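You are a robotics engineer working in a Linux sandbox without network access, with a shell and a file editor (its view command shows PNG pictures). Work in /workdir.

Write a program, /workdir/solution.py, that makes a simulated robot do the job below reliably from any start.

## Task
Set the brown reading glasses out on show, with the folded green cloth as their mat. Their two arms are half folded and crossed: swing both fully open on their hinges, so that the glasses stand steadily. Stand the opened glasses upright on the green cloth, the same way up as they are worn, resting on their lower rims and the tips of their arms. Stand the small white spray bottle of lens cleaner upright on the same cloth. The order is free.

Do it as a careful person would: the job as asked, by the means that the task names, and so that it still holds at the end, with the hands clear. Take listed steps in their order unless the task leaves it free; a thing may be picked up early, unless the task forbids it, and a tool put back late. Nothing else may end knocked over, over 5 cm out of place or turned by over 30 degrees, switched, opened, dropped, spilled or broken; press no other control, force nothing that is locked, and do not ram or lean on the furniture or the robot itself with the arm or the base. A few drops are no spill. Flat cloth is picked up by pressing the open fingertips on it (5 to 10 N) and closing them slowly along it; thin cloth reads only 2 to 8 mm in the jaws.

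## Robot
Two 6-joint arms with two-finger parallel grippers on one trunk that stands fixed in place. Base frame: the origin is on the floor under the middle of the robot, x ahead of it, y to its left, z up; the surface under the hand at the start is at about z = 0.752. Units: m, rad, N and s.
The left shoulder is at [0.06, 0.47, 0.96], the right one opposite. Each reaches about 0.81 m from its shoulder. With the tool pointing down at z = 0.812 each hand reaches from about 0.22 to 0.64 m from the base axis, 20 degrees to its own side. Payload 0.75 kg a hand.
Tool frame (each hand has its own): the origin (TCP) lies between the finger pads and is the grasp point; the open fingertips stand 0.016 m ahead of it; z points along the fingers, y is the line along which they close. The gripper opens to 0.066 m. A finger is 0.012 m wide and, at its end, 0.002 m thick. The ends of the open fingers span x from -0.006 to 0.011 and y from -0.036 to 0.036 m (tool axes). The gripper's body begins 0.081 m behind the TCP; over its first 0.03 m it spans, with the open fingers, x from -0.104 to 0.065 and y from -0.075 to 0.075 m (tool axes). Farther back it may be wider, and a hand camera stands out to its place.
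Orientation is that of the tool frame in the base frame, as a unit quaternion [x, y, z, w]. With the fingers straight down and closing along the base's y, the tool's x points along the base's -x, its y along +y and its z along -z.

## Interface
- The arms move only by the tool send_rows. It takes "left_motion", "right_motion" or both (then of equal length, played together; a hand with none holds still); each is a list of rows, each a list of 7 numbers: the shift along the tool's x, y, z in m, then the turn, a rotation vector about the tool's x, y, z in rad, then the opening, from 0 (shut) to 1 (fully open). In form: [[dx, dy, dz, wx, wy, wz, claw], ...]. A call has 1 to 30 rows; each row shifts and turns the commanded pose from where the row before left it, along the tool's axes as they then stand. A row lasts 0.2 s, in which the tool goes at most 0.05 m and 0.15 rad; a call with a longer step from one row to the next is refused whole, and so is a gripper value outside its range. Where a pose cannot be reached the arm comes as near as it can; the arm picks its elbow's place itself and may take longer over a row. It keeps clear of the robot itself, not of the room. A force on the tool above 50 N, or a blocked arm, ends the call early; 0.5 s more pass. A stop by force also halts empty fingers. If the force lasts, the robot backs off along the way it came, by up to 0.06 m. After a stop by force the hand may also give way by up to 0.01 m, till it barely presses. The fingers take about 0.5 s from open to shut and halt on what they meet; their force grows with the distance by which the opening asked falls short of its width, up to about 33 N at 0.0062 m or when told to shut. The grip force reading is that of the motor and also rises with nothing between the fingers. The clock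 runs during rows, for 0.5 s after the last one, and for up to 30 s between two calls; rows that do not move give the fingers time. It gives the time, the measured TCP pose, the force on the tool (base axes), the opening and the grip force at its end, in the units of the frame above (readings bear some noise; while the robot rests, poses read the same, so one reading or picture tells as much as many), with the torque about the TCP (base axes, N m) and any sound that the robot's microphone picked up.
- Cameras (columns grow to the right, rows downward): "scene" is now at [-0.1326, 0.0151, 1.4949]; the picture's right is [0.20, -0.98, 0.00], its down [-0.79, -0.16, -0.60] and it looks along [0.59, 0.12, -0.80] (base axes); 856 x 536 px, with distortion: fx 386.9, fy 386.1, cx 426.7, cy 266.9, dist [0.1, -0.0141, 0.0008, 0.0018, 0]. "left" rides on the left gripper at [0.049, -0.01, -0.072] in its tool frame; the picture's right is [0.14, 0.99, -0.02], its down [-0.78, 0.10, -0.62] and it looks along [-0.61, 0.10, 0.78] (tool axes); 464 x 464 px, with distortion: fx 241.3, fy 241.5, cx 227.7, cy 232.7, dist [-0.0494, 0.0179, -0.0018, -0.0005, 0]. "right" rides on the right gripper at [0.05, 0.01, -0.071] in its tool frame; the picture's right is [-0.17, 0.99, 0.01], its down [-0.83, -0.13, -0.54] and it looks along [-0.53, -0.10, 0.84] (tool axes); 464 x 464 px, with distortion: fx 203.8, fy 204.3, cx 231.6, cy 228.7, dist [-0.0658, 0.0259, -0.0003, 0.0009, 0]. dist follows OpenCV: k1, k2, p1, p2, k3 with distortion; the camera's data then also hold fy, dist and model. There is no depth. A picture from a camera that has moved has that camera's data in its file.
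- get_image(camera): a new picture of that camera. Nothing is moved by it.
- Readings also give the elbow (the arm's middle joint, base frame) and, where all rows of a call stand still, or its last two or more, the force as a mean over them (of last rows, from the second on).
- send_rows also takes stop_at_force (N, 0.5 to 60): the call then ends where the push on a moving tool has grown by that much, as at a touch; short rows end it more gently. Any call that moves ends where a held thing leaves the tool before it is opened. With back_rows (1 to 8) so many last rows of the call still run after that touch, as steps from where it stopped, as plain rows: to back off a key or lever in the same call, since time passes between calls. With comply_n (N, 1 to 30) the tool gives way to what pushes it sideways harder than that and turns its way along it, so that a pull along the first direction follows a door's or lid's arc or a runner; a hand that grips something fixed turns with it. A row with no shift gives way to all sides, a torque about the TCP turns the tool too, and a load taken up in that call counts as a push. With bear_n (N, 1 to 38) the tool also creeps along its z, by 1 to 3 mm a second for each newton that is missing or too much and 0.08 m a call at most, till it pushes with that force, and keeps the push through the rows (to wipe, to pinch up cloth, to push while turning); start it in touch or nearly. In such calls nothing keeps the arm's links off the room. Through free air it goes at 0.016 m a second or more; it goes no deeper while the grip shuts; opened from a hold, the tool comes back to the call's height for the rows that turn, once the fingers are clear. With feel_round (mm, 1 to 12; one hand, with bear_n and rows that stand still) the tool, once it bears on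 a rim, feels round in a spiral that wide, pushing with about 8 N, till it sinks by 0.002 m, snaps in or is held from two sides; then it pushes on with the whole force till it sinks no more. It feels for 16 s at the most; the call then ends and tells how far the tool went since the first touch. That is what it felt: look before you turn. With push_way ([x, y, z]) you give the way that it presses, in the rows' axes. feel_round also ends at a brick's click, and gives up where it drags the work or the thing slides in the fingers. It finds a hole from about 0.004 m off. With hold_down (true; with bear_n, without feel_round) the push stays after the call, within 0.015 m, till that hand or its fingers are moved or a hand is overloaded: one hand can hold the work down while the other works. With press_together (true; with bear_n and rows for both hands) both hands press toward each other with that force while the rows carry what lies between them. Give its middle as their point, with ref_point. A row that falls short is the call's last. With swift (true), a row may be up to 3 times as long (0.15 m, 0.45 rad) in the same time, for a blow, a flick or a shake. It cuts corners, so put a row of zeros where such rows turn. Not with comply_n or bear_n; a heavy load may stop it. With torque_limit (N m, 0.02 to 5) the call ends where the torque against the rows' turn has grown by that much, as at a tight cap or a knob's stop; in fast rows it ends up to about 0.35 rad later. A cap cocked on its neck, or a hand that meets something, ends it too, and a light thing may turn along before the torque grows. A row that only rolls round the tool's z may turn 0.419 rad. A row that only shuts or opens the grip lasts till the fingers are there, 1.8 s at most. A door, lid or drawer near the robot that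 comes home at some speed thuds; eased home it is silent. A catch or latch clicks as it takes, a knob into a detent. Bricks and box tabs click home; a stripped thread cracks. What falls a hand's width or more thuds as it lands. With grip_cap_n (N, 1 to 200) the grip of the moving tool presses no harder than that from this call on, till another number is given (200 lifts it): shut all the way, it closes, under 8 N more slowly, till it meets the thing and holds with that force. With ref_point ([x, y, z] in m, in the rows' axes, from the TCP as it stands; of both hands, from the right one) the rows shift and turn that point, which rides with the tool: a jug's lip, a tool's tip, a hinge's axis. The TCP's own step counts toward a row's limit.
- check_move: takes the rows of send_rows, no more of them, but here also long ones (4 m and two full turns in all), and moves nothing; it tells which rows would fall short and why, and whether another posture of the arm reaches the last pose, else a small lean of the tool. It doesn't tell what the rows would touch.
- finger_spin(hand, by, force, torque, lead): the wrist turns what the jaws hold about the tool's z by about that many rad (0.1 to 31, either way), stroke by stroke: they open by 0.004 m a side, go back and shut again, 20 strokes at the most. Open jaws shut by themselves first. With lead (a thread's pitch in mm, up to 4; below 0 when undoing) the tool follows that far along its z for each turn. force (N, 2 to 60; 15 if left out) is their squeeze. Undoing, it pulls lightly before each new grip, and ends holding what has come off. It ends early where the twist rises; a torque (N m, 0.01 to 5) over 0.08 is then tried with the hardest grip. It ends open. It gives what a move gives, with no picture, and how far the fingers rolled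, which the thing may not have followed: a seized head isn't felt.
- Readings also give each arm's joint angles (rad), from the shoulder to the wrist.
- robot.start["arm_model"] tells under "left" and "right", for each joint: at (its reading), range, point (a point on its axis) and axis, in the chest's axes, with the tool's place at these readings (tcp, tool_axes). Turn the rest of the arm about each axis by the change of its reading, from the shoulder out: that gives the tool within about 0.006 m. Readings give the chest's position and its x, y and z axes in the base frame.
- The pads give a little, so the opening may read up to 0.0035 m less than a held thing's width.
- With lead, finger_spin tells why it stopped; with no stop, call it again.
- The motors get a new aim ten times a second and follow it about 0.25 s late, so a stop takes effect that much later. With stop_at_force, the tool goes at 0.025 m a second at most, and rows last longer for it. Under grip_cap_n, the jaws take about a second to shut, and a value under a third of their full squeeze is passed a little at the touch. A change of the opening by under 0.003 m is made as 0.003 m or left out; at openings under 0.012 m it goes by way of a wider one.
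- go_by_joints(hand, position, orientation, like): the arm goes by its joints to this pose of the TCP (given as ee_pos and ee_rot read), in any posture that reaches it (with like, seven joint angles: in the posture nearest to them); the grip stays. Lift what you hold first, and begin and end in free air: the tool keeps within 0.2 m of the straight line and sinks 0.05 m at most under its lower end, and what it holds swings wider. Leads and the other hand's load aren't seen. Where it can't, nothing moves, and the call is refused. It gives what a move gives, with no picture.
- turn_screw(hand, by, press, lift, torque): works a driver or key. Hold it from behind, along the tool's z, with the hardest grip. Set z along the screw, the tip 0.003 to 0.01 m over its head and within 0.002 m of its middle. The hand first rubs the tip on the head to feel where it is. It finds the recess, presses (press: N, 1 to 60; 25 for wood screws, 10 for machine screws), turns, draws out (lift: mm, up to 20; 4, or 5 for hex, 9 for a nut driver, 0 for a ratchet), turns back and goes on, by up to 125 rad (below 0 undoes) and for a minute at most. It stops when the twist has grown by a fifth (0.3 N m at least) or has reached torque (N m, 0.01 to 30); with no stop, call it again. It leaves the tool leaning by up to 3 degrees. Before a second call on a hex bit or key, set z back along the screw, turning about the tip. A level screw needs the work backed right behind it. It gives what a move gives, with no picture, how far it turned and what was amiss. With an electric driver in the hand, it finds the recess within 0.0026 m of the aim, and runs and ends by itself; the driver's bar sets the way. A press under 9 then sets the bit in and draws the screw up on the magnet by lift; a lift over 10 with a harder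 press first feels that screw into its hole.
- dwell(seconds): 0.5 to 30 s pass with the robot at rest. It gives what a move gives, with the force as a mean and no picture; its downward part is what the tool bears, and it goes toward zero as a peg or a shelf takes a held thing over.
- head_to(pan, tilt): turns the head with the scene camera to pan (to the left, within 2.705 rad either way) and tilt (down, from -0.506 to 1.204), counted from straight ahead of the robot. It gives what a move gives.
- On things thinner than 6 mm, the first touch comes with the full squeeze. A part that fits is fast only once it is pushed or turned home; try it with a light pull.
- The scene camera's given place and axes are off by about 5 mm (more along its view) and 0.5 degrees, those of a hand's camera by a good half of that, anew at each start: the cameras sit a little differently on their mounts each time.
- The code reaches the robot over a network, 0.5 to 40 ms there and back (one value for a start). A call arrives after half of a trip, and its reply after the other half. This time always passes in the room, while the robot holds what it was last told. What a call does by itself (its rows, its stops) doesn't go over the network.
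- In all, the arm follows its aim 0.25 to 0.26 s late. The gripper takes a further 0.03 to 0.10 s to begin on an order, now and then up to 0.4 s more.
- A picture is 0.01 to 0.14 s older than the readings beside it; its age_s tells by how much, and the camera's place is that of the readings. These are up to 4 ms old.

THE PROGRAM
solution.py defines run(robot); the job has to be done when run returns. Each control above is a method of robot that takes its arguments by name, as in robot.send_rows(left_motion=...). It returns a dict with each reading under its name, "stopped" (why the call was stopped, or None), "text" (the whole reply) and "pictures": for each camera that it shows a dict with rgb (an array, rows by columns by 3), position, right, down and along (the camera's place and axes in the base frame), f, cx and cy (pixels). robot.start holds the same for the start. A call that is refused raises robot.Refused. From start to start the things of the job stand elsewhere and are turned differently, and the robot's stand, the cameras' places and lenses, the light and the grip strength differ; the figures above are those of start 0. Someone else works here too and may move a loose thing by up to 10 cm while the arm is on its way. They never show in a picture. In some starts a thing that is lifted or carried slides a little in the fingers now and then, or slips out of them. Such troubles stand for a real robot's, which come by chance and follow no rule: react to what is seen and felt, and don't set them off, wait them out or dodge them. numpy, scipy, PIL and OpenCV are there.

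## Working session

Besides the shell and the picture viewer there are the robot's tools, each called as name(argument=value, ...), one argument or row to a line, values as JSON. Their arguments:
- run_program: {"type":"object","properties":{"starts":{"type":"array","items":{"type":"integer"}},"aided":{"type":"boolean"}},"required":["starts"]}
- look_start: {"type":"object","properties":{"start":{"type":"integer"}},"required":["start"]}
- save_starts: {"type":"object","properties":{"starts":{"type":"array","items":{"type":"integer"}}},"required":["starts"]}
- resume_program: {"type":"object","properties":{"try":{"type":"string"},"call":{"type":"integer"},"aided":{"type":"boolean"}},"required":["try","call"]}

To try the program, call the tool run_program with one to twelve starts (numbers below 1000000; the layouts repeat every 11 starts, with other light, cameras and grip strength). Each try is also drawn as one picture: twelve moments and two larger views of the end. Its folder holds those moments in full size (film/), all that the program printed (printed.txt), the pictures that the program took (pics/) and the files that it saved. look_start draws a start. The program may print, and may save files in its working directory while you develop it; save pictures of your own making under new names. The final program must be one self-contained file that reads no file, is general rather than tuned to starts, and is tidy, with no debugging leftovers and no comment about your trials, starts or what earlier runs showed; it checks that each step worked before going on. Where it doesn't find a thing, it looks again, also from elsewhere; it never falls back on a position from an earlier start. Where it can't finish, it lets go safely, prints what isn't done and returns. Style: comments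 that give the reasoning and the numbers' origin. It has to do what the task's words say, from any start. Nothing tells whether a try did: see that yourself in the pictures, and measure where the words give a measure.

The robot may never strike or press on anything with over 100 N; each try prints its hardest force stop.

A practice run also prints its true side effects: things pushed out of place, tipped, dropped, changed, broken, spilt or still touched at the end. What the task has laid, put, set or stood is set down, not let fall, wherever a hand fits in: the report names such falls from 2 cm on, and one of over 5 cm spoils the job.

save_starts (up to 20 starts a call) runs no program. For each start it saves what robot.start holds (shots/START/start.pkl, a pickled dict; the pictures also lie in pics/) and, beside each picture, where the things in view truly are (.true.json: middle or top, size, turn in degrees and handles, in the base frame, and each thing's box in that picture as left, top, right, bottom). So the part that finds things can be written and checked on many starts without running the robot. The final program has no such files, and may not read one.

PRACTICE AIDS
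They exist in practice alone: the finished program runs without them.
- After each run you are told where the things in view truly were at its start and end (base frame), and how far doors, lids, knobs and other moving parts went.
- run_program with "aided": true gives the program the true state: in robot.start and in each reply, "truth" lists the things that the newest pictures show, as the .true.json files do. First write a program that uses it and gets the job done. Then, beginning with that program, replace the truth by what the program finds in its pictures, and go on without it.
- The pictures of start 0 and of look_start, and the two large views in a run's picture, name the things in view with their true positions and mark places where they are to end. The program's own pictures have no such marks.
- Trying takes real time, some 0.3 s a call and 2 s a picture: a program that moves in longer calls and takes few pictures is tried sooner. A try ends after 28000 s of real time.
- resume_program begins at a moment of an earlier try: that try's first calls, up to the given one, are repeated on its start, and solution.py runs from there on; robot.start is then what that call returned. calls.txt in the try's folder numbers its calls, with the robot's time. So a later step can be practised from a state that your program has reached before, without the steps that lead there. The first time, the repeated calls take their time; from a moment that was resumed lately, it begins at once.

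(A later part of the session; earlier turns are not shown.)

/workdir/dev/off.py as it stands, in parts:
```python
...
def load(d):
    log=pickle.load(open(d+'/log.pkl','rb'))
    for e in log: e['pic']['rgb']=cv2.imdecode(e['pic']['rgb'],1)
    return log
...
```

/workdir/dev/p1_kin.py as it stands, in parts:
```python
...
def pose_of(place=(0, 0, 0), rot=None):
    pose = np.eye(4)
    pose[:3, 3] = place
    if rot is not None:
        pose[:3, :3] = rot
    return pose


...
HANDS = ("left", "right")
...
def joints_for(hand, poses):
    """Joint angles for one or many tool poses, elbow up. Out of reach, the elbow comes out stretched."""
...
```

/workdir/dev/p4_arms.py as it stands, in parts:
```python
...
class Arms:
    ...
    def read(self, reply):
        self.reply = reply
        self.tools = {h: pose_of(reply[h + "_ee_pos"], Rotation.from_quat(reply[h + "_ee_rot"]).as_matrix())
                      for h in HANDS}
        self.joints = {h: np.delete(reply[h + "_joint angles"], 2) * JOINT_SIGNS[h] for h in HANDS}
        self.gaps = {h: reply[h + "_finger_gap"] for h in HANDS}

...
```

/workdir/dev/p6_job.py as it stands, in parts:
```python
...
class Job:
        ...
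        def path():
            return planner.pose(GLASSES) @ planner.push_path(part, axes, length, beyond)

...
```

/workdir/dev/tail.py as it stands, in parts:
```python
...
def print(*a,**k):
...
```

```bash
cd /workdir && cat dev/p5_plan.py
```

```text
# ---------------------------------------------------------------- planning
# Choices are weighed by costs: 0 is ideal, 1 is a real drawback, infinite is ruled out.

CARRY_HEIGHT = 0.035  # of a thing's foot over the desk: over the cloth, with room for the arms' errors
OVER_GLASSES = 0.072  # the same, to pass over the glasses on the cloth
UNDER_PLATE = 0.024  # the same, to reach a cloth that lies partly under the robot's plate
# The cloth's loose layers give way under one side of the bottle and tip it. Pressed in with some 10 N,
# which takes a command this far down, they pack into a firm bed.
PRESS_DEPTH = {GLASSES: 0.0, BOTTLE: 0.0125}
BED_DEPTH = 0.004  # below the cloth's top: where the bottle neither drops nor springs up as it is let go
REGRASP = 2.5  # the cost of having to set a thing down and take it anew
MEETING_PLACE = np.array([0.35, 0.0])  # both hands reach it well
HELD_GAP = {GLASSES: 0.004, BOTTLE: 2 * BOTTLE.RADIUS}
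OPEN_GAP = {GLASSES: 0.026, BOTTLE: 0.058}


def in_order(costs):
    """Indices of the finite costs, the least first."""
    costs = np.asarray(costs)
    return [i for i in np.argsort(costs) if np.isfinite(costs[i])]


def penalty(room, wanted, least=0.0):
    """0 where there is the wanted room, rising to 1 at the least that will do, infinite below that."""
    return np.where(room < least, np.inf, np.clip((wanted - room) / (wanted - least), 0, None) ** 2)


def level_poses(x, y, z, yaw):
    poses = np.tile(np.eye(4), (len(yaw), 1, 1))
    poses[:, 0, 3], poses[:, 1, 3], poses[:, 2, 3] = x, y, z
    poses[:, :3, :3] = Rotation.from_rotvec(np.outer(yaw, UP)).as_matrix()
    return poses


def attitude(hold):
    """How a thing is carried and set down: upright, unless that would lay the hand on the desk; then on its side."""
    return np.eye(4) if -hold[2, 2] > np.cos(80 * DEG) else pose_of(UP * BOTTLE.RADIUS, rot_x(np.pi / 2))


class Chart:
    """The cheapest ways on which a hand can carry a thing level, over a grid of places and yaws.

    `poses` begins with the goals that were asked for and ends with the start."""
    STEP, TURN = 0.03, 15 * DEG

    def __init__(self, planner, shape, hand, hold, start, goals=(), height=CARRY_HEIGHT):
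        self.hand, self.hold = hand, hold
        self.strain_at = lambda poses: planner.strain(shape, hand, hold, poses)
        places = np.array([MEETING_PLACE, start[:2, 3], planner.pose(CLOTH)[:2, 3]])
        x, y, yaw = grid_of(*[np.arange(along.min() - 0.24, along.max() + 0.25, self.STEP) for along in places.T],
                            np.arange(0, 2 * np.pi - 0.01, self.TURN)).T
        grid = level_poses(x, y, planner.desk + height, yaw) @ attitude(hold)
        self.poses = np.array([*goals, *grid[planner.arms.room(hand, grid @ hold) > 0], start])
        self.strain = self.strain_at(self.poses)
        self.strain[-1] = min(self.strain[-1], 2)
        # In these measures, neighbours on the grid lie 1 apart.
        spots = np.column_stack([self.poses[:, :2, 3] / self.STEP, self.poses[:, :2, 0] / self.TURN])
        a, b = cKDTree(spots).query_pairs(1.75, output_type="ndarray").T
        joints = joints_for(hand, self.poses @ hold)
        swing = abs(joints[a] - joints[b]).max(axis=1)
        effort = 0.02 * (np.linalg.norm(spots[a] - spots[b], axis=1) + swing) * (1 + 2 * (self.strain[a] + self.strain[b]))
        good = np.isfinite(effort) & (swing < 0.7)  # more than that is a flip of the wrist
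        graph = csr_matrix((effort[good] + 1e-9, (a[good], b[good])), shape=(len(spots),) * 2)
        way, self.before = dijkstra(graph, directed=False, indices=len(spots) - 1, return_predecessors=True)
        self.costs = way + self.strain

    def way_to(self, index):
        """Tool poses from the start to this one of the poses, with corners cut where that does no harm."""
        nodes = [index]
        while self.before[nodes[0]] >= 0:
            nodes.insert(0, self.before[nodes[0]])
        way = [self.poses[-1]]
        while len(nodes) > 1:
            for ahead in range(len(nodes) - 1, 0, -1):
                leg = np.array(line(self.poses[nodes[0]], self.poses[nodes[ahead]], 0.018, 0.09))
                swing = abs(np.diff(joints_for(self.hand, [way[-1], *leg] @ self.hold), axis=0)).max()
                if swing < 0.3 and self.strain_at(leg).max() < self.strain[nodes[:ahead + 1]].max() + 0.05:
                    break
            way, nodes = [*way, *leg], nodes[ahead:]
        return way @ self.hold


class Planner:
    """Chooses poses and ways from what is believed; it moves nothing."""

    def __init__(self, arms):
        self.arms, self.belief = arms, arms.belief
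        self.mat = pose_of([0.45, 0, 0])  # the desk mat's front edge; till it is seen, straight ahead
        self.found_at = {}  # where glasses and bottle stood first: the desk is free round these places
        self.regrasp = {GLASSES: REGRASP, BOTTLE: REGRASP}  # grows with each one, so that in the end any way will do

    @property
    def desk(self):
        return self.belief["desk"][0]

    def pose(self, shape):
        return self.belief.pose(shape.name, self.arms)

    def size(self, shape):
        return self.belief[shape.name][6]

    def on_mat(self, points):
        """Points in the desk's axes: how far behind the mat's front edge, how far to the left, how high."""
        return apply(inverse(self.mat), points)

    def hold_of(self, shape, hand):
        """The tool's pose in the axes of the thing it holds."""
        return inverse(self.pose(shape)) @ self.arms.true_tool(hand)

    # ------------------------------------------------------------ keeping clear

    def obstacles(self, but=None):
        return np.vstack([MOUNTS] + [moved_balls(self.pose(s), s.balls(self.belief[s.name]))
                                     for s in (GLASSES, BOTTLE) if s is not but and s.name in self.belief])

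    def arm_now(self, hand):
        return arm_balls(hand, self.arms.true_tool(hand), self.arms.gaps[hand])

    def clearance(self, balls, obstacles):
        """The least distance of an arm's balls from the robot's plate, the desk and other balls."""
        desk = (balls[..., 2] - balls[..., 3] - self.desk - 0.005)[..., FINGER_BALLS:].min(axis=-1)
        return np.min([plate_gap(balls), desk, ball_gap(balls, obstacles)], axis=0)

    def crowding(self, balls):
        """The cost of nearing the crowded part of the desk.

        Behind the things and off to their sides stand cases and gadgets up to 0.1 high,
        and a shelf overhangs from 0.22 up."""
        x, y, z = np.moveaxis(self.on_mat(balls[..., :3]), -1, 0)
        places = self.on_mat(list(self.found_at.values())) if self.found_at else np.array([[0.08, 0, 0]])
        far, middle, _ = places.mean(axis=0)
        aside = np.ptp(places[:, 1]) / 2 + 0.19 - abs(y - middle)
        gap = np.min([block_gap(balls, far + 0.1 - x, z - self.desk - 0.09),
                      block_gap(balls, far - 0.13 - x, aside, z - self.desk - 0.1),
                      block_gap(balls, far + 0.06 - x, self.desk + 0.22 - z)], axis=0)
        return (np.clip(0.025 - gap, 0, None) / 0.025) ** 2

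    def hazard(self, hand, poses, gap, obstacles, wanted=0.03, least=0.005):
        balls = arm_balls(hand, poses, gap)
        return (penalty(self.arms.room(hand, poses), 0.12) + penalty(self.clearance(balls, obstacles), wanted, least)
                + self.crowding(balls))

    def strain(self, shape, hand, hold, poses):
        """What speaks against holding a thing at these poses."""
        obstacles, balls = self.obstacles(but=shape), moved_balls(poses, shape.balls(self.belief[shape.name]))
        return (self.hazard(hand, poses @ hold, HELD_GAP[shape] + 0.02, obstacles) + self.crowding(balls)
                + penalty(np.minimum(ball_gap(balls, obstacles), plate_gap(balls) + 0.005), 0.035, 0.008))

    def swing(self, hand, pose, gap):
        """Joint angles that take an empty hand to a pose, arching as high as it takes to stay clear."""
        start, end = self.arms.true_joints(hand), joints_for(hand, pose)
        obstacles = np.vstack([self.obstacles(), self.arm_now(OTHER[hand])])
        ways = []
        for first, last, aside in itertools.product((0, 0.12, 0.25, 0.45), (0, 0.12, 0.25, 0.45), (0, 0.3)):
            inward = aside * JOINT_SIGNS[hand][0]  # away from the shelf
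            corners = [start, start + [inward, -first, 0, 0, 0, 0], end + [inward, -last, 0, 0, 0, 0], end]
            corners[1:3] = np.clip(corners[1:3], np.minimum(JOINT_LOW[hand], start), np.maximum(JOINT_HIGH[hand], start))
            path = np.vstack([np.linspace(a, b, int(np.linalg.norm((b - a) * [1.8, 1.8, 1.3, 1, 1, 1]) / 0.13) + 2)[1:]
                              for a, b in zip(corners, corners[1:])])
            balls = arm_balls(hand, [tool_at(hand, q) for q in path], gap)
            risk = (np.clip(0.05 - self.clearance(balls, obstacles), 0, None) / 0.02) ** 2 + self.crowding(balls)
            ways.append((risk.max() + 0.1 * risk.sum() + 0.3 * (first + last + 2 * aside), path))
        return min(ways, key=lambda way: way[0])[1]

    def poor_view(self, shape, hand, eyes):
        """What speaks against measuring a thing from these poses of a hand's camera."""
        state, pose = self.belief[shape.name], self.pose(shape)
        points, _, parts = (a[::4] for a in shape.outline(np.array([1.0, 0, 1])))
        points = apply(pose, shape.bent(state[None], points, parts)[0] * state[6])
        rays = points - eyes[:, None, :3, 3]
        balls = np.vstack([self.arm_now(OTHER[hand]), self.obstacles(but=GLASSES if shape is CLOTH else shape)])
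        centres = balls[:, :3] - eyes[:, None, :3, 3]
        along = np.clip(unit(rays) @ centres.transpose(0, 2, 1), 0, np.linalg.norm(rays, axis=2, keepdims=True) - 0.02)
        aside = np.linalg.norm(unit(rays)[:, :, None] * along[..., None] - centres[:, None], axis=-1)
        hidden = (aside < balls[:, 3]).any(axis=2) | ~self.arms.cameras[hand].shows(rays @ eyes[:, :3, :3])
        costs = 3 * hidden.mean(axis=1) + 3 * np.max([hidden[:, parts == part].mean(axis=1) for part in set(parts)], axis=0)
        if shape is GLASSES:  # with the front seen edge on, upper and lower rims get mixed up
            costs += 3 * np.clip(0.35 - abs(unit(rays[:, parts == 0].mean(axis=1)) @ pose[:3, 1]), 0, None)
        return costs

    def viewpoint(self, hand, target, distance, slope, shape=None, prefer=None, shun=()):
        """Cost and pose of a hand for a look at a point: near the pose `prefer`, away from the places `shun`."""
        way, mount = heading(target - SHOULDER[hand]), self.arms.cameras[hand].mount
        grid = grid_of((-0.8, -0.4, 0, 0.4, 0.8), np.arange(0.1, 1.2, 0.2), np.arange(-2.5, 2.6, 0.5), (1, 1.25, 1.6, 2))
        poses = np.array([pose_of(target, leaning(way + turn, lean, roll))
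                          @ pose_of(-mount[:3, 3] - self.arms.sights[hand] * distance * farther)
                          for turn, lean, roll, farther in grid])
        prefer = self.arms.true_tool(hand) if prefer is None else prefer
        eyes = (poses @ mount)[:, :3, 3]
        hazard = self.hazard(hand, poses, FULL_GAP, np.vstack([self.obstacles(), self.arm_now(OTHER[hand])]), 0.06, 0.025)
        costs = (np.where(hazard < 4, 2 * hazard, np.inf)
                 + np.clip(self.desk + 0.14 - poses[:, 2, 3], 0, None) / 0.02  # over a bottle, wherever it stands
                 + (self.poor_view(shape, hand, poses @ mount) if shape else 0)
                 + 3 * (grid[:, 3] - 1) + 4 * abs(unit(eyes - target)[:, 2] - np.sin(slope))
                 + 0.3 * abs(joints_for(hand, poses) - joints_for(hand, prefer)).sum(axis=1))
        for place in shun:
            costs += np.clip(0.12 - np.linalg.norm(eyes - place, axis=1), 0, None) / 0.02
        return costs.min(), poses[costs.argmin()]

    # ------------------------------------------------------------ places

    def on_cloth(self, points):
        """How far points lie inside the edge of the cloth's top layer."""
        corners = CLOTH.TOP_LAYER * self.size(CLOTH)
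        inward = unit(np.roll(corners, -1, axis=0) - corners)[:, ::-1] * [1, -1]
        return (apply(inverse(self.pose(CLOTH)), points)[..., :2] @ inward.T - (corners * inward).sum(axis=1)).min(axis=-1)

    def overhang(self, points):
        """How far points lie in front of what is surely desk: the wood reaches some 0.27 m before the mat."""
        return np.clip(-0.21 - self.on_mat(points)[..., 0], 0, None)

    def margin(self, shape, poses):
        """How far all that a thing stands on lies inside the cloth's edge."""
        feet = moved_balls(poses, shape.FEET * self.size(shape))
        return (self.on_cloth(feet[..., :3]) - feet[..., 3]).min(axis=-1)

    def goals(self, shape):
        """Poses at which the thing could stand on the cloth, and their costs."""
        cloth = self.pose(CLOTH)
        x, y, z = cloth[:3, 3] + UP * CLOTH.TOP * self.size(CLOTH)
        yaws = heading(cloth[:3, 0]) + np.arange(0, 360, 5) * DEG
        if shape is GLASSES:
            # Opened, they are nearly as long as the cloth, so each yaw has one best place.
            dx, dy = grid_of(*[np.linspace(-0.021, 0.021, 29)] * 2).T
            poses = np.array([level_poses(x + dx, y + dy, z, np.full(len(dx), yaw)) for yaw in yaws])
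            poses = poses @ pose_of(-GLASSES.FEET[:, :3].mean(axis=0) * self.size(shape))
            margins = self.margin(shape, poses)
            loss = margins.max() - margins.max(axis=1)  # the best margin is only some 7 mm
            costs = loss / 0.002 + np.select([loss > 0.008, loss > 0.005], [np.inf, 2 * REGRASP])
            return poses[np.arange(len(yaws)), margins.argmax(axis=1)], costs
        # The layers lie flattest in the middle, which the glasses leave free.
        dx, dy, yaws = grid_of(*[np.linspace(-0.02, 0.02, 5)] * 2, yaws[::3]).T
        poses = level_poses(x + dx, y + dy, z - BED_DEPTH, yaws)
        apart = ball_gap(moved_balls(poses, shape.balls(self.belief[shape.name])), self.obstacles(but=shape))
        return poses, penalty(apart, 0.035, 0.012) + (np.hypot(dx, dy) / 0.018) ** 2

    def landing(self, shape, hand, tools):
        """What speaks against setting a thing down with the hand at these poses, and backing out."""
        obstacles = self.obstacles(but=shape)
        return np.maximum(self.hazard(hand, tools, OPEN_GAP[shape], obstacles, least=0.008),
                          np.minimum(self.hazard(hand, backed(tools, 0.06), OPEN_GAP[shape], obstacles), 2))

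    def to_cloth(self, shape, hand, hold, start):
        """Cost, chart and goal's index for taking a held thing to above its place on the cloth."""
        goals, costs = self.goals(shape)
        costs += self.landing(shape, hand, shifted(goals, -UP * PRESS_DEPTH[shape]) @ hold)
        plans = []
        for height, drawback in (CARRY_HEIGHT, 0), (OVER_GLASSES, 0.75) if shape is BOTTLE else (UNDER_PLATE, 1.5):
            chart = Chart(self, shape, hand, hold, start, shifted(goals, UP * (height - CLOTH.TOP)), height)
            total = costs + chart.costs[:len(goals)] + drawback
            plans.append((total.min(), chart, total.argmin()))
        return min(plans, key=lambda plan: plan[0])

    def to_spare_place(self, shape, hand, yaw):
        """Chart and index of a bare place on the desk, as near as may be to where both hands reach well."""
        chart = Chart(self, shape, hand, self.hold_of(shape, hand), self.pose(shape))
        balls = moved_balls(chart.poses, shape.balls(self.belief[shape.name]))
        off_cloth = -(self.on_cloth(balls[..., :3]) + balls[..., 3]).max(axis=1)
        down = shifted(chart.poses, -UP * CARRY_HEIGHT) @ chart.hold
        costs = (chart.costs + np.clip((0.03 if shape is GLASSES else 0.09) - off_cloth, 0, None) / 0.005
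                 + np.minimum(self.landing(shape, hand, down), 100) + self.overhang(balls[..., :3]).max(axis=1) / 0.002
                 + np.linalg.norm((chart.poses[:, :2, 3] - MEETING_PLACE) * [1.5, 1], axis=1) / 0.08
                 + abs(np.sin(heading(chart.poses[:, :3, 0].T) - yaw)))
        return chart, costs.argmin()

    # ------------------------------------------------------------ grasps

    def glasses_grasps(self, to_open):
        """Families of like holds (tool poses in the glasses' axes), each with the holds' costs."""
        state, across = self.belief["glasses"], np.arange(-16, 21, 4)

        def family(part, way, along, roll):
            holds = np.array([pose_of(GLASSES.handle(state, part)[0], rot_z(way) @ rot_x(a) @ leaning(0, along * DEG, roll))
                              for a in across * DEG])
            room = ball_gap(hand_balls(holds, OPEN_GAP[GLASSES]), GLASSES.wire(state, *{0, 1, 2} - {part}))
            return holds, abs(across / 10) ** 1.5 + np.minimum(penalty(room, 0.018, 0.012), 10)

        # Across the bridge. Leaning out of the lenses' plane tips the glasses. Leaning within
        # it is harmless, and makes room for the other hand if an arm is to be opened.
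        for along, roll in itertools.product((-46, -36, -18, 0, 18, 36, 46), (0, np.pi)):
            holds, costs = family(0, 0, along, roll)
            yield holds, (costs + ((abs(along) - 38 * to_open) / 38) ** 2
                          + max(along * np.cos(roll) / 55, 0) ** 2)  # on the underside the camera nears the hinge
        # If the bridge is out of reach, they can still be fetched nearer by an arm.
        for part, along, roll in itertools.product(GLASSES.SIDES, (-58, -46, -30, 30, 46), (0, np.pi)):
            holds, costs = family(part, np.pi / 2 + GLASSES.SIDES[part] * state[SIZE + part], along, roll)
            yield holds, costs / 2 + 4

    def bottle_grasps(self):
        """The same for the bottle: round its upper body, with the jaws level."""
        size, up = self.size(BOTTLE), self.pose(BOTTLE)[2, :3]
        if up[2] > 0.7:
            turns, rolls, costs = np.arange(0, 360, 15), [0], {15: 0.25, 30: 0, 45: 0.25, 60: 1}
        else:  # A bottle that lies is taken from above. From the foot's side it can only be laid down in a better place.
            turns, rolls = np.arange(-20, 21, 10), [0, np.pi]
            costs = {50: 0.5, 60: 1, 68: 3, 90: 3, 105: 3, 120: 3.5}
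        for lean, roll in itertools.product(costs, rolls):
            holds = np.array([pose_of(BOTTLE.GRASP * size + 0.004 * up, leaning(way, lean * DEG, roll))
                              for way in heading(-up) + turns * DEG])
            yield holds, costs[lean] + (holds[:, :3, 1] @ up / 0.3) ** 2

    def levelled(self, pose, hold, height):
        """The pose of a grasped thing once it is turned about the fingers to how it is carried, at this height."""
        tool, rest = pose @ hold, attitude(hold)
        top = pose[:3, :3] @ rest[2, :3]
        turn = rot_of(unit(np.cross(top, UP)) * np.arccos(np.clip(top[2], -1, 1)))
        pose = pose_of(tool[:3, 3], turn @ tool[:3, :3]) @ inverse(hold)
        return shifted(pose, UP * (self.desk + height + rest[2, 3] - pose[2, 3]))

    def lift(self, shape, hand, hold):
        """Cost and tool poses of raising a thing to how it is carried.

        To be within the arm's range, a far one may have to be drawn nearer, and one that lies swung round."""
        pose = self.pose(shape)
        rise, height, turns = (0.02, CARRY_HEIGHT, [0]) if pose[2, 2] > 0.7 else (0.08, OVER_GLASSES, range(-150, 151, 30))
        raised, upright = shifted(pose @ hold, UP * rise), self.levelled(pose, hold, height)
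        inward, choices = unit(SHOULDER[hand] - pose[:3, 3]) * [1, 1, 0], []
        for pull, turn in grid_of((0, 0.03, 0.06, 0.12, 0.18), turns):
            way = line(raised, shifted(upright, inward * pull) @ pose_of(rot=rot_z(turn * DEG)) @ hold)
            strain = self.strain(shape, hand, hold, way @ inverse(hold)).max()
            choices.append((strain + 0.01 * len(way) + 3 * pull, line(pose @ hold, raised) + way))
        return min(choices, key=lambda choice: choice[0])

    def choose_grasp(self, shape, part=None):
        """The hand and hold that serve best for all that follows; `part` is an arm to be opened first."""
        pose, obstacles = self.pose(shape), self.obstacles(but=shape)
        choices = []
        for hand in HANDS:
            for holds, costs in self.glasses_grasps(part is not None) if shape is GLASSES else self.bottle_grasps():
                costs = costs + np.max([self.hazard(hand, poses, OPEN_GAP[shape], obstacles) for poses in (
                    pose @ holds, backed(pose @ holds, 0.07), shifted(pose @ holds, UP * CARRY_HEIGHT))], axis=0)
                choices.append((costs.min(), hand, holds[costs.argmin()]))
        best, least, regrasp = None, np.inf, self.regrasp[shape]
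        for cost, hand, hold in sorted(choices, key=lambda choice: choice[0])[:round(10 * regrasp / REGRASP)]:
            if cost < least:
                strain, way = self.lift(shape, hand, hold)
                cost, start = cost + min(strain, 10) / 2, way[-1] @ inverse(hold)
            if cost < least:
                cost += min(self.to_cloth(shape, hand, hold, start)[0], REGRASP / 2 if part else regrasp)
            if cost < least and part:
                cost += min(self.to_push(part, hand, hold, start)[0], 3 * REGRASP)
            if cost < least:
                best, least = (hand, hold), cost
        if best is None:
            raise Setback(f"no hand reaches the {shape.name}")
        return best

    # ------------------------------------------------------------ opening an arm of the glasses

    def push_path(self, part, axes, length, beyond):
        """Poses, in the glasses' axes, of shut fingers that open an arm by pushing at this length from its hinge.

        They are: above the arms, down inside this one, five round the hinge to the stop and
        `beyond` (m) farther, off the arm again, and above. `axes` may hold many tool orientations."""
        state, side = self.belief["glasses"], GLASSES.SIDES[part]
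        size, fold = state[6], max(state[SIZE + part], 0)
        hinge = (GLASSES.HINGE * [side, 1, 1] - UP * np.interp(length, *GLASSES.ARM[:, ::2].T)) * size
        # Where the fingers' four outer edges cross the level of the TCP, which is that of the arm.
        corners = np.vstack([c[1::2] for c in finger_corners(0.0)]) @ np.swapaxes(axes, -1, -2)
        tips, roots = corners[..., [0, 1, 4, 5], :], corners[..., [2, 3, 6, 7], :]
        section = tips + (roots - tips) * np.clip(tips[..., 2:] / (tips - roots)[..., 2:], 0, 1)

        def inside(angle, distance):
            outward, along = rot_z(side * angle)[:, 0] * side, rot_z(side * angle)[:, 1]
            poses = np.tile(np.eye(4), axes.shape[:-2] + (1, 1))
            poses[..., :3, :3] = axes
            poses[..., :3, 3] = (hinge + along * length * size
                                 - outward * ((section @ outward).max(axis=-1, keepdims=True) + distance))
            return poses

        arc = [inside(fold * (1 - t), -beyond * t) for t in np.linspace(0, 1, 5)]
        poses = [inside(fold, 0.007), *arc, inside(0, 0.012)]
        return np.stack([backed(poses[0], 0.055), *poses, backed(poses[-1], 0.055)], axis=-3)

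    def pushes(self, part, hold):
        """The pushes that keep best clear of the holding hand and the other arm: key poses, lengths and costs."""
        axes = np.array([leaning(*angles) for angles in grid_of(range(-195, 16, 15), (30, 38, 45, 52), range(0, 360, 15)) * DEG])
        lengths = np.array([0.5, 0.57, 0.65, 0.74])  # beyond these the arm curves down
        paths = np.concatenate([self.push_path(part, axes, length, 0.004)[:, [0, 1, 4, 6, 8]] for length in lengths])
        lengths, balls = np.repeat(lengths, len(axes)), hand_balls(paths[:, 1:4], 0.0)
        state = self.belief["glasses"]
        past_arm = ball_gap(balls[:, :, :FINGER_BALLS], GLASSES.wire(state, 3 - part)).min(axis=1)
        costs = (3 * penalty(ball_gap(balls, hand_balls(hold, HELD_GAP[GLASSES])).min(axis=1), 0.035, 0.017)
                 + 2 * penalty(past_arm, 0.012, 0.001)
                 + 2 * (1 + paths[:, 0, 2, 2]) + lengths.max() - lengths)  # steep fingers and a long lever
        best = in_order(costs)[:120] if GLASSES.part_at(state, hold) == 0 else []  # only a held front resists the push
        return paths[best], lengths[best], costs[best]

    def to_push(self, part, holder, hold, start):
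        """Cost, chart and index of where to hold the glasses, and the other hand's axes and length for the push."""
        pusher, chart = OTHER[holder], Chart(self, GLASSES, holder, hold, start)
        paths, lengths, costs = self.pushes(part, hold)
        best = (np.inf, chart, None, None, None)
        between_hands = np.where(abs(chart.poses[:, 1, 3]) < 0.2, chart.costs, np.inf)
        for index in in_order(between_hands) if len(paths) else []:
            if chart.costs[index] + costs[0] > best[0]:
                break
            poses = chart.poses[index] @ paths
            totals = chart.costs[index] + costs + penalty(self.arms.room(pusher, poses).min(axis=1), 0.22, 0.05)
            for i in in_order(totals)[:2]:
                if totals[i] < best[0] and np.ptp(joints_for(pusher, poses[i]), axis=0).max() < 1.2:
                    obstacles = np.vstack([self.obstacles(but=GLASSES),
                                           arm_balls(holder, chart.poses[index] @ hold, HELD_GAP[GLASSES])[-6:]])
                    total = totals[i] + self.hazard(pusher, poses[i], 0.0, obstacles).max()
                    if total < best[0]:
                        best = (total, chart, index, paths[i, 0, :3, :3], lengths[i])
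        return best
```

```bash
cd /workdir && cat dev/p2_body.py; cat dev/ed.py dev/t.py dev/show.py; ls runs | tail -8; ls runs/045_start404; grep -n "" runs/045_start404/moves.txt | head -40 | cut -c1-210
```

```text
def finger_corners(gap):
    """Corners of the two wedge-shaped fingers in tool axes, as the hand cameras show them."""
    sections = [(0.017, -0.007, 0.008, 0.003), (-0.055, -0.023, 0.023, 0.033)]  # z, x, x, thickness
    return [np.array([[x, side * (gap / 2 + y), z] for z, low, high, thick in sections
                      for x in (low, high) for y in (0, thick)]) for side in (1, -1)]


def moved_balls(poses, balls):
    """Balls (x, y, z, radius), carried to one or many poses."""
    poses = np.asarray(poses)
    centres = balls[:, :3] @ np.swapaxes(poses[..., :3, :3], -1, -2) + poses[..., None, :3, 3]
    return np.concatenate([centres, np.broadcast_to(balls[:, 3:], centres.shape[:-1] + (1,))], axis=-1)


def hand_balls(poses, gap):
    """Balls that cover a hand: fingers, rail, camera, bracket and wrist."""
    balls = [[0, side * (gap / 2 + y), z, r] for y, z, r in
             ((0.001, 0.007, 0.009), (0.003, -0.02, 0.017), (0.008, -0.055, 0.026)) for side in (1, -1)]
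    balls += [[0, side * y, z, r] for y, z, r in ((0.058, -0.095, 0.025), (0.023, -0.1, 0.033)) for side in (1, -1)]
    balls += [[0.052, 0, -0.085, 0.018], [-0.08, 0, -0.11, 0.034], [-0.045, 0, -0.135, 0.025],
              [0, 0, -0.15, 0.042], [0, 0, -0.2, 0.045]]
    return moved_balls(poses, np.array(balls))


FINGER_BALLS = 6  # the first so many of the balls are the fingers'


def arm_balls(hand, poses, gap):
    """Balls that cover a hand and its forearm."""
    poses = np.asarray(poses)
    q = joints_for(hand, poses)
    waist, fore = q[..., 0], q[..., 1] + q[..., 2]
    along = np.stack([np.cos(waist) * np.sin(fore), np.sin(waist) * np.sin(fore), np.cos(fore), 0 * fore], axis=-1)
    balls = hand_balls(poses, gap)
    return np.concatenate([balls, balls[..., -1:, :] - along[..., None, :] * np.linspace(0.06, FOREARM, 5)[:, None]],
                          axis=-2)


def ball_gap(a, b):
    """The least distance between two sets of balls (or between many pairs of sets)."""
    a, b = a[..., :, None, :], b[..., None, :, :]
    return (np.linalg.norm(a[..., :3] - b[..., :3], axis=-1) - a[..., 3] - b[..., 3]).min(axis=(-1, -2), initial=1.0)


def block_gap(balls, *outside):
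    """The least distance of balls from a block, given how far their centres lie outside each of its faces."""
    outside = np.array(outside)
    return (np.linalg.norm(np.maximum(outside, 0), axis=0) + np.minimum(outside.max(axis=0), 0)
            - balls[..., 3]).min(axis=-1)


def plate_gap(balls):
    return block_gap(balls, *np.moveaxis(np.maximum(PLATE_LOW - balls[..., :3], balls[..., :3] - PLATE_HIGH), -1, 0))

def sub(f,a,b):
    s=open(f).read(); assert s.count(a)==1,(f,a,s.count(a)); open(f,'w').write(s.replace(a,b))
def between(f,a,b,new):
    s=open(f).read(); i=s.index(a); j=s.index(b,i); open(f,'w').write(s[:i]+new+s[j:])
KIN,BODY,SEE,ARMS,PLAN,JOB,TAIL=['dev/'+n+'.py' for n in 'p1_kin p2_body p3_see p4_arms p5_plan p6_job tail'.split()]
import sys,re
d,a,b=sys.argv[1],int(sys.argv[2]),int(sys.argv[3]); n=0; out=[]
for l in open(f'runs/{d}/trace.txt'):
    m=re.match(r'\s*#(\d+)',l)
    if m: n=int(m.group(1))
    if a<=n<=b:
        l=re.sub(r' gaps \[(.*?)\]',lambda m:' g'+min(m.group(1).split(),key=float),l.rstrip()).replace(' L1.00','').replace('glasses','gl')
        if l.startswith('      ok'): out[-1]+=' ok'+l[8:]
        elif len(sys.argv)>4 or not l.startswith(('   cloth','   push')): out.append(l.strip())
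print('\n'.join(o[:215] for o in out))
# usage: show.py cols size run:callno,callno ...  -> v/a.png (pictures with fitted outlines)
exec(open('dev/off.py').read())
ims=[]; size=int(sys.argv[2])
for a in sys.argv[3:]:
  d,ns=a.split(':')
  for e in load('runs/'+d):
    if str(e['n']) not in ns.split(','): continue
    v=mkview(e); im=cv2.resize((255*(v.rgb/255.)**.65).astype('uint8'),None,fx=2,fy=2,interpolation=cv2.INTER_CUBIC)
    for name,st,eye in e.get('fits',[]):
        sh=SH[name]; o=sh.outline(apply(inverse(state_pose(st)),eye[:3,3])/st[6])
        for u in np.clip(v.pixels(apply(inverse(eye),sh.placed(st[None],o[0],o[2])[0])),-9,2000)[::2]: cv2.circle(im,tuple(int(a) for a in np.round(u*2+.5)),2 if e['cam']!='scene' else 1,(255,255,0),-1)
    if e['cam']=='scene': im=im[180:900,496:1216]
    im=cv2.resize(im,(size,size),interpolation=cv2.INTER_AREA); cv2.putText(im,f"{d[9:]}:{e['n']}{e['cam'][0]}",(3,14),0,.5,(255,255,255)); ims.append(im)
mont(ims,'v/a.png',int(sys.argv[1]),size)
040_start407
040_start408
040_start410
045_start404
045_start410
045_start426
045_start459
046_start404
calls.txt
film
film.png
lead.pkl
log.pkl
moves.txt
pics
printed.txt
solution.py
trace.txt
1:2 6.8 left 30 [0.3428, 0.5025, 1.1149] [-0.136, -0.356, 0.0, 1.763, 0.031, 1.546, -0.031] F [12.1, -0.1, 9.6] gap 0.066 0.0 other 0.066
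2:3 9.5 right 11 [0.482, -0.3415, 1.0369] [0.298, 0.264, 0.0, 1.299, -0.005, 1.552, 0.0] F [-18.9, -6.5, -9.1] gap 0.066 0.0 other 0.066
3:6 16.6 right 20 [0.2715, -0.6995, 0.9294] [-0.672, -0.129, 0.0, 2.199, -0.297, 0.965, 0.283] F [12.1, -8.0, 1.1] gap 0.066 0.0 other 0.066
4:8 22.0 right 20 [0.4791, -0.3388, 1.0484] [0.316, 0.222, 0.0, 1.323, -0.024, 1.522, -0.005] F [-18.1, -6.9, -9.0] gap 0.066 0.1 other 0.066
5:11 31.5 right 30 [0.0973, -0.9398, 0.9087] [-1.491, 0.209, 0.0, 1.908, -0.005, 0.534, 1.014] F [0.1, -3.9, 6.3] gap 0.066 0.0 other 0.066
6:12 32.2 right 1 [0.0968, -0.9394, 0.9082] [-1.492, 0.209, 0.0, 1.909, -0.005, 0.532, 1.019] F [0.8, -4.8, 7.7] gap 0.066 0.1 other 0.066
7:14 39.1 right 30 [0.478, -0.336, 1.0428] [0.323, 0.244, 0.0, 1.307, -0.03, 1.548, -0.014] F [-11.6, -3.4, -9.6] gap 0.066 0.0 other 0.066
8:15 39.8 right 1 [0.478, -0.3357, 1.0432] [0.325, 0.244, 0.0, 1.306, -0.031, 1.55, -0.014] F [-11.5, -4.8, -10.0] gap 0.066 0.0 other 0.066
9:18 46.6 right 21 [0.284, -0.8691, 0.9161] [-0.805, 0.283, 0.0, 1.85, -0.827, 0.904, 0.175] F [4.2, -2.1, 5.2] gap 0.066 0.1 other 0.066
10:20 65.2 right 30 [0.1717, -0.8801, 0.859] [-1.368, 0.274, 0.0, 1.946, 0.213, 0.696, 1.321] F [2.7, -14.4, -2.6] gap 0.066 0.1 other 0.066
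11:21 70.5 right 24 [0.0366, -0.932, 0.8842] [-1.808, 0.26, 0.0, 2.019, 0.977, 0.543, 2.279] F [-3.9, -15.6, -3.9] gap 0.066 0.1 other 0.066
12:23 74.5 right 16 [0.1239, -0.9349, 0.8151] [-1.58, 0.422, 0.0, 2.117, 1.768, 0.358, 0.981] F [0.0, 2.9, 3.9] gap 0.066 0.0 other 0.066
13:25 75.7 right 2 [0.132, -0.9572, 0.8057] [-1.56, 0.494, 0.0, 2.035, 1.808, 0.351, 0.951] F [-4.1, 18.9, 16.2] gap 0.0257 0.0 other 0.066
14:26 77.0 right 4 [0.1418, -0.9984, 0.8005] [-1.536, 0.593, 0.0, 1.892, 1.885, 0.34, 0.906] F [-9.9, 27.0, 33.9] gap 0.0267 1.8 other 0.066
15:27 77.9 right 2 [0.143, -0.9997, 0.8005] [-1.532, 0.597, 0.0, 1.888, 1.887, 0.339, 0.909] F [-10.3, 23.0, 35.3] gap 0.0267 2.1 other 0.066
16:28 78.8 right 2 [0.1431, -0.9997, 0.8005] [-1.532, 0.597, 0.0, 1.887, 1.887, 0.339, 0.915] F [-9.0, 5.5, 32.7] gap 0.0267 1.9 other 0.066
17:29 79.8 right 2 [0.1435, -0.9993, 0.8] [-1.531, 0.597, 0.0, 1.89, 1.906, 0.339, 0.901] F [-7.2, 6.3, 32.7] gap 0.027 3.1 other 0.066
18:31 81.7 right 6 [0.1247, -0.9448, 0.8287] [-1.593, 0.415, 0.0, 2.101, 1.803, 0.398, 0.988] F [1.4, -12.8, -9.1] gap 0.026 0.0 other 0.066
19:32 82.6 right 1 [0.1243, -0.9438, 0.8293] [-1.593, 0.41, 0.0, 2.105, 1.803, 0.398, 0.988] F [0.8, -13.1, -9.8] gap 0.066 0.0 other 0.066
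20:34 83.5 right 1 [0.1243, -0.9438, 0.8293] [-1.593, 0.41, 0.0, 2.105, 1.803, 0.398, 0.988] F [1.3, -12.9, -9.1] gap 0.066 0.2 other 0.066
21:35 85.5 right 7 [0.0948, -0.8809, 0.8762] [-1.716, 0.148, 0.0, 2.306, 1.51, 0.49, 1.234] F [0.5, -14.0, -7.1] gap 0.066 0.0 other 0.066
22:36 87.9 right 9 [0.034, -0.8734, 0.8978] [-1.916, 0.098, 0.0, 2.313, 1.45, 0.604, 0.461] F [2.3, 1.3, -8.0] gap 0.066 0.1 other 0.066
23:38 92.5 right 10 [0.0659, -0.9997, 0.8534] [-1.738, 0.485, 0.0, 1.864, 1.422, 0.496, 0.641] F [0.6, 14.8, 5.0] gap 0.066 0.1 other 0.066
24:40 108.7 right 30 [0.1179, -0.9596, 0.8222] [-1.48, 0.468, 0.0, 1.808, 0.145, 0.478, -0.6] F [-1.0, 2.7, -9.6] gap 0.066 0.1 other 0.066
25:41 113.2 right 20 [0.1335, -0.997, 0.8783] [-1.311, 0.424, 0.0, 1.766, -0.77, 0.478, -1.335] F [-1.7, 1.1, -7.0] gap 0.066 0.1 other 0.066
26:43 115.5 right 7 [0.1072, -1.0203, 0.8165] [-1.319, 0.682, 0.0, 1.504, -0.749, 0.735, -1.52] F [-5.3, 17.1, 2.5] gap 0.066 0.0 other 0.066
27:45 116.6 right 2 [0.0991, -1.0265, 0.7934] [-1.342, 0.742, 0.0, 1.477, -0.754, 0.702, -1.51] F [-2.4, 17.0, 5.6] gap 0.026 0.0 other 0.066
28:46 117.9 right 4 [0.101, -1.0355, 0.7813] [-1.346, 0.787, 0.0, 1.429, -0.747, 0.693, -1.506] F [3.9, -13.3, 0.7] gap 0.0264 0.8 other 0.066
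29:47 118.8 right 1 [0.1032, -1.0362, 0.7827] [-1.342, 0.785, 0.0, 1.429, -0.747, 0.689, -1.51] F [2.4, -8.8, 0.1] gap 0.044 0.1 other 0.066
30:48 120.7 right 7 [0.129, -0.9975, 0.8569] [-1.269, 0.562, 0.0, 1.564, -0.688, 0.806, -1.525] F [4.6, -17.2, -5.7] gap 0.0443 0.1 other 0.066
31:49 131.4 right 7 [0.1329, -1.0014, 0.9035] [-1.299, 0.386, 0.0, 1.759, -0.848, 0.51, -1.295] F [6.7, -17.3, -3.8] gap 0.066 0.1 other 0.066
32:51 135.5 right 16 [0.0288, -1.0048, 0.9531] [-1.726, 0.386, 0.0, 1.473, 0.339, 0.895, -2.307] F [1.9, 3.5, -9.5] gap 0.066 0.1 other 0.066
33:53 137.0 right 3 [0.0279, -1.0068, 0.939] [-1.723, 0.405, 0.0, 1.492, 0.335, 0.855, -2.325] F [-0.8, -4.5, 7.8] gap 0.066 0.0 other 0.066
34:55 140.5 right 4 [0.0552, -1.0172, 0.9077] [-1.66, 0.463, 0.0, 1.51, 0.326, 0.761, -2.274] F [-2.5, -5.4, 5.4] gap 0.066 0.1 other 0.066
35:57 155.4 right 10 [0.0904, -1.0068, 0.9124] [-1.506, 0.386, 0.0, 1.632, -0.037, 0.606, -1.518] F [-0.2, -20.1, -0.7] gap 0.066 0.0 other 0.066
36:59 158.5 right 11 [0.0978, -1.0242, 0.844] [-1.321, 0.63, 0.0, 1.531, -0.836, 0.742, -1.587] F [-2.0, 10.5, 4.3] gap 0.066 0.1 other 0.066
37:61 159.8 right 2 [0.0934, -1.0329, 0.8189] [-1.335, 0.7, 0.0, 1.489, -0.852, 0.719, -1.576] F [-3.2, 16.2, 5.0] gap 0.026 0.1 other 0.066
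38:62 161.1 right 4 [0.0757, -1.0516, 0.7806] [-1.381, 0.819, 0.0, 1.403, -0.866, 0.672, -1.588] F [-2.8, 18.4, 5.9] gap 0.026 0.1 other 0.066
39:63 162.0 right 2 [0.0751, -1.0551, 0.784] [-1.381, 0.82, 0.0, 1.395, -0.881, 0.672, -1.578] F [-2.0, 6.2, -6.0] gap 0.026 0.1 other 0.066
40:64 162.9 right 2 [0.0757, -1.054, 0.7829] [-1.381, 0.82, 0.0, 1.396, -0.871, 0.67, -1.585] F [3.7, -19.1, -7.9] gap 0.026 0.1 other 0.066
```

```bash
cd /workdir && cat > dev/t37.py <<'E'
import pickle,sys,numpy as np
np.set_printoptions(precision=0,suppress=True,linewidth=200)
L=pickle.load(open(f'runs/{sys.argv[1]}/lead.pkl','rb'))
prev={}
for n,h,c,r in L[:int(sys.argv[2])]:
    d=r-prev.get(h,r); prev[h]=r
    print(n,h[0],(c-r)*1e3,' moved',d*1e3)
E
python3 dev/t37.py 045_start404 16; echo; python3 dev/t37.py 045_start459 18; ls runs/046_start404; python3 - <<'E'
import pickle
for s in (404,426,459,400,401,402):
    r=pickle.load(open(f'/workdir/shots/{s}/start.pkl','rb'))
    print(s,[r[k] for k in ('left_ee_pos','left_ee_rot','right_ee_pos','right_ee_rot')])
E
```

```text
2 l [-34. -12.  -6.  33.   2. -27.]  moved [0. 0. 0. 0. 0. 0.]
3 r [ 4.  5. -5.  4.  1. -4.]  moved [0. 0. 0. 0. 0. 0.]
6 r [ -1. -21.   9. -19.  -6.  13.]  moved [-970. -394.  901. -291. -587.  284.]
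8 r [  3.  10. -11.   8.   6.  -4.]  moved [ 986.  351. -876.  273.  555. -291.]
11 r [  0.  -7.   0. -35.  -3.  30.]  moved [-1804.   -11.   585.    14.  -988.  1025.]
12 r [  2.  -7.   0. -37.  -5.  29.]  moved [-1.  0.  0.  2.  2.  2.]
14 r [ 1. -5. -7.  3. -0. -7.]  moved [ 1814.    35.  -602.   -21.  1015. -1034.]
15 r [-0. -6. -5.  4. -2. -4.]  moved [ 2.  1. -2. -2.  2. -3.]
18 r [ -3.   8.   5. -28.   1.  14.]  moved [-1129.    37.   545.  -795.  -646.   188.]
20 r [ -0. -34.   2. -24.  -8.  25.]  moved [-564.   -8.   96. 1038. -209. 1151.]
21 r [ -0. -37.  -5. -20.  -9.  21.]  moved [-439.  -14.   73.  761. -152.  961.]
23 r [  0.  -3.  -9.  -9. -13.  -4.]  moved [  225.   163.    97.   785.  -185. -1295.]
25 r [  2.  19. -16. -20. -13.   8.]  moved [ 22.  71. -80.  54.  -9. -40.]
26 r [ 16.  63.  -3. -15. -20.   2.]  moved [  24.   99. -143.   70.  -11.  -40.]
27 r [ 25.  72.   2. -24. -18.  12.]  moved [ 3.  3. -5.  3. -1.  3.]
28 r [ 25.  72.  16. -21. -17.   8.]  moved [ 1. -0. -0. -3. -1.  9.]

2 l [-33. -15.  -1.  33.   0. -25.]  moved [0. 0. 0. 0. 0. 0.]
3 l [-34. -14.  -4.  33.   1. -25.]  moved [ 1. -1.  3. -0. -1. -1.]
4 r [  2.   5. -10.   1.  -1.   2.]  moved [0. 0. 0. 0. 0. 0.]
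7 r [ -4. -19.   6. -19.  -8.   7.]  moved [-934. -327.  820. -299. -572.  315.]
9 r [  3.   6. -13.   4.   9.  -6.]  moved [ 948.  331. -843.  290.  629. -304.]
12 r [ -1. -34.   4. -18.  -8.   5.]  moved [-1667.   -20.   516.    58.  -882. -1872.]
13 r [  3. -34.  -5. -25.  -7.  20.]  moved [-175.   -1.   64.    9.  -94. -207.]
15 r [  6. -13.  -3.  -4.  -1.   5.]  moved [1704.   31. -552.  -54.  905. 1857.]
16 r [  3. -16.  -9.  -1.   1.   3.]  moved [121.   2. -31.  -8.  60. 131.]
19 r [ -3.  -5.   9. -22.   2.   9.]  moved [-1105.    64.   478.  -777.  -620.   173.]
21 r [ -3. -12. -15.  -2.  -3.   4.]  moved [-1092.   167.  -139.  1605.    30.   731.]
23 r [  1.  -5.  -0. -15.  -9.   5.]  moved [ 336.  -79.  481.  950. -650.  170.]
25 r [ -2. -10. -11.  -0.  -7. -10.]  moved [ 23.  81. -65.  32.  -9. -22.]
26 r [  5.   5. -24.  -9. -10.  -5.]  moved [  31.  126. -117.   89.  -15.  -58.]
27 r [ -5. -35. -16. -10.  -8.  -5.]  moved [  2.   1. -19. -16.  -2. -13.]
28 r [ -5. -46. -13.  17.  -7. -22.]  moved [ -6.  -1.  -2. -26.  -1.  17.]
29 r [ -5. -46. -13. -12.  -7.   8.]  moved [  0.   0.  -0.  46.   0. -29.]
31 r [ -8. -43.   3. -12.   1.   4.]  moved [ -55. -181.  203. -113.   58.  100.]
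calls.txt
film
film.png
pics
printed.txt
solution.py
404 [[0.2863, -0.0384, 0.9492], [0.001, 1.0, 0.008, -0.003], [0.3852, -0.4252, 0.9729], [-0.001, 1.0, -0.002, -0.006]]
426 [[0.2879, -0.0266, 0.9494], [0.001, 1.0, 0.008, -0.004], [0.1741, -0.8101, 1.0769], [0.001, 1.0, 0.01, -0.004]]
459 [[0.3533, -0.009, 0.9706], [0.001, 1.0, 0.008, -0.004], [0.3024, -0.3489, 1.0801], [-0.001, 1.0, -0.003, -0.005]]
400 [[0.3208, 0.1491, 1.0311], [0.0, 1.0, 0.005, -0.005], [0.3034, -0.1827, 1.1119], [-0.001, 1.0, -0.004, -0.004]]
401 [[0.3402, 0.2435, 1.0547], [0.001, 1.0, 0.004, -0.004], [0.3428, -0.088, 1.0287], [-0.001, 1.0, -0.006, -0.004]]
402 [[0.3756, 0.4469, 1.0507], [0.001, 1.0, 0.001, -0.004], [0.2898, 0.0085, 0.9932], [-0.001, 1.0, -0.008, -0.003]]
```

```bash
cd /workdir && cat > dev/t38.py <<'E'
import pickle,sys,glob,numpy as np,os
exec(open('dev/p1_kin.py').read())
np.set_printoptions(precision=1,suppress=True,linewidth=200)
rows=[]
D=np.diag([-1.,1,-1])
for d in sorted(glob.glob('runs/04[0-5]*')+glob.glob('runs/03[0-9]*')):
    s=d.split('start')[1]
    if not os.path.exists(d+'/lead.pkl') or not os.path.exists(d+'/log.pkl'): continue
    L=pickle.load(open(d+'/lead.pkl','rb')); log=pickle.load(open(d+'/log.pkl','rb'))
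    if os.path.exists(f'shots/{s}/start.pkl'): st=pickle.load(open(f'shots/{s}/start.pkl','rb'))
    elif log[0]['read']['time_s']==0: st=log[0]['read']
    else: continue
    if 'resum' in open(d+'/calls.txt').read()[:300]: continue
    stops=[int(l[1:].split()[0]) for l in open(d+'/trace.txt') if '!!' in l]
    last=min(stops+[1e9])
    for h in HANDS:
        R0=pose_of(st[h+'_ee_pos'],Rotation.from_quat(st[h+'_ee_rot']).as_matrix()); q0=joints_for(h,R0)
        prev=q0
        for n,hh,c,r in L:
            if hh==h and n<last: rows.append((d,h,n,R0,q0,c,r,r-prev)); prev=r
pickle.dump(rows,open('/tmp/rows.pkl','wb'))
print(len(rows),len({r[0] for r in rows}))
seen=set()
for d,h,n,R0,q0,*_ in rows:
    if (d,h) not in seen and len(seen)<16: seen.add((d,h)); print(d,h,q0*1e3,(q0[1]+q0[2]+q0[4]-np.pi)*1e3,(q0[0]-q0[5])*1e3)
E
python3 dev/t38.py
```

```text
4137 26
runs/031_start0 left [-1062.9   355.3  1067.3     0.6  1732.3 -1062.8] 13.40304139377757 -0.09274443007623034
runs/031_start0 right [ 881.4  167.1 1332.6    1.4 1656.   881.5] 14.076674769399222 -0.10620616951462214
runs/031_start100 left [-944.   493.4  928.6   -1.1 1735.2 -942.2] 15.585105791501519 -1.8347854211715475
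runs/031_start100 right [ 699.3   93.1 1549.2    2.1 1508.   697.1] 8.699276071571838 2.1397771811872968
runs/031_start105 left [-212.4 -150.7 1530.    -0.2 1772.5 -212.4] 10.19679929148909 0.03052209868192879
runs/031_start105 right [1145.6  875.   390.     0.2 1881.1 1143.7] 4.468980296706171 1.9466355884989461
runs/031_start107 left [-993.   738.5  658.1   -0.7 1762.3 -991.1] 17.18939521103202 -1.867939326217205
runs/031_start107 right [ 663.2  -44.8 1406.2   -3.  1792.7  662.6] 12.459618581835308 0.6481011010791571
runs/031_start110 left [-1051.5   271.3  1214.8     0.7  1668.8 -1051.4] 13.395419425542343 -0.06836858430947501
runs/031_start110 right [ 877.2  137.7 1435.9    1.  1579.2  875.3] 11.266924231285724 1.9971302345225261
runs/031_start4 left [-1044.    185.4  1251.8    -0.9  1718.7 -1042.1] 14.39574334089233 -1.8768744527666303
runs/031_start4 right [ 874.2  128.1 1293.2    1.  1731.6  874.3] 11.268957494583898 -0.15704477030242803
runs/032_start100 left [-944.   493.4  928.6   -1.1 1735.2 -942.2] 15.585105791501519 -1.8347854211715475
runs/032_start100 right [ 699.3   93.1 1549.2    2.1 1508.   697.1] 8.699276071571838 2.1397771811872968
runs/032_start104 left [-731.3  223.3 1468.9    0.8 1463.5 -729.4] 14.1204599889857 -1.910588327833862
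runs/032_start104 right [1062.5  341.9 1140.9    0.4 1670.4 1058.5] 11.65646208375648 3.966963952576341
```

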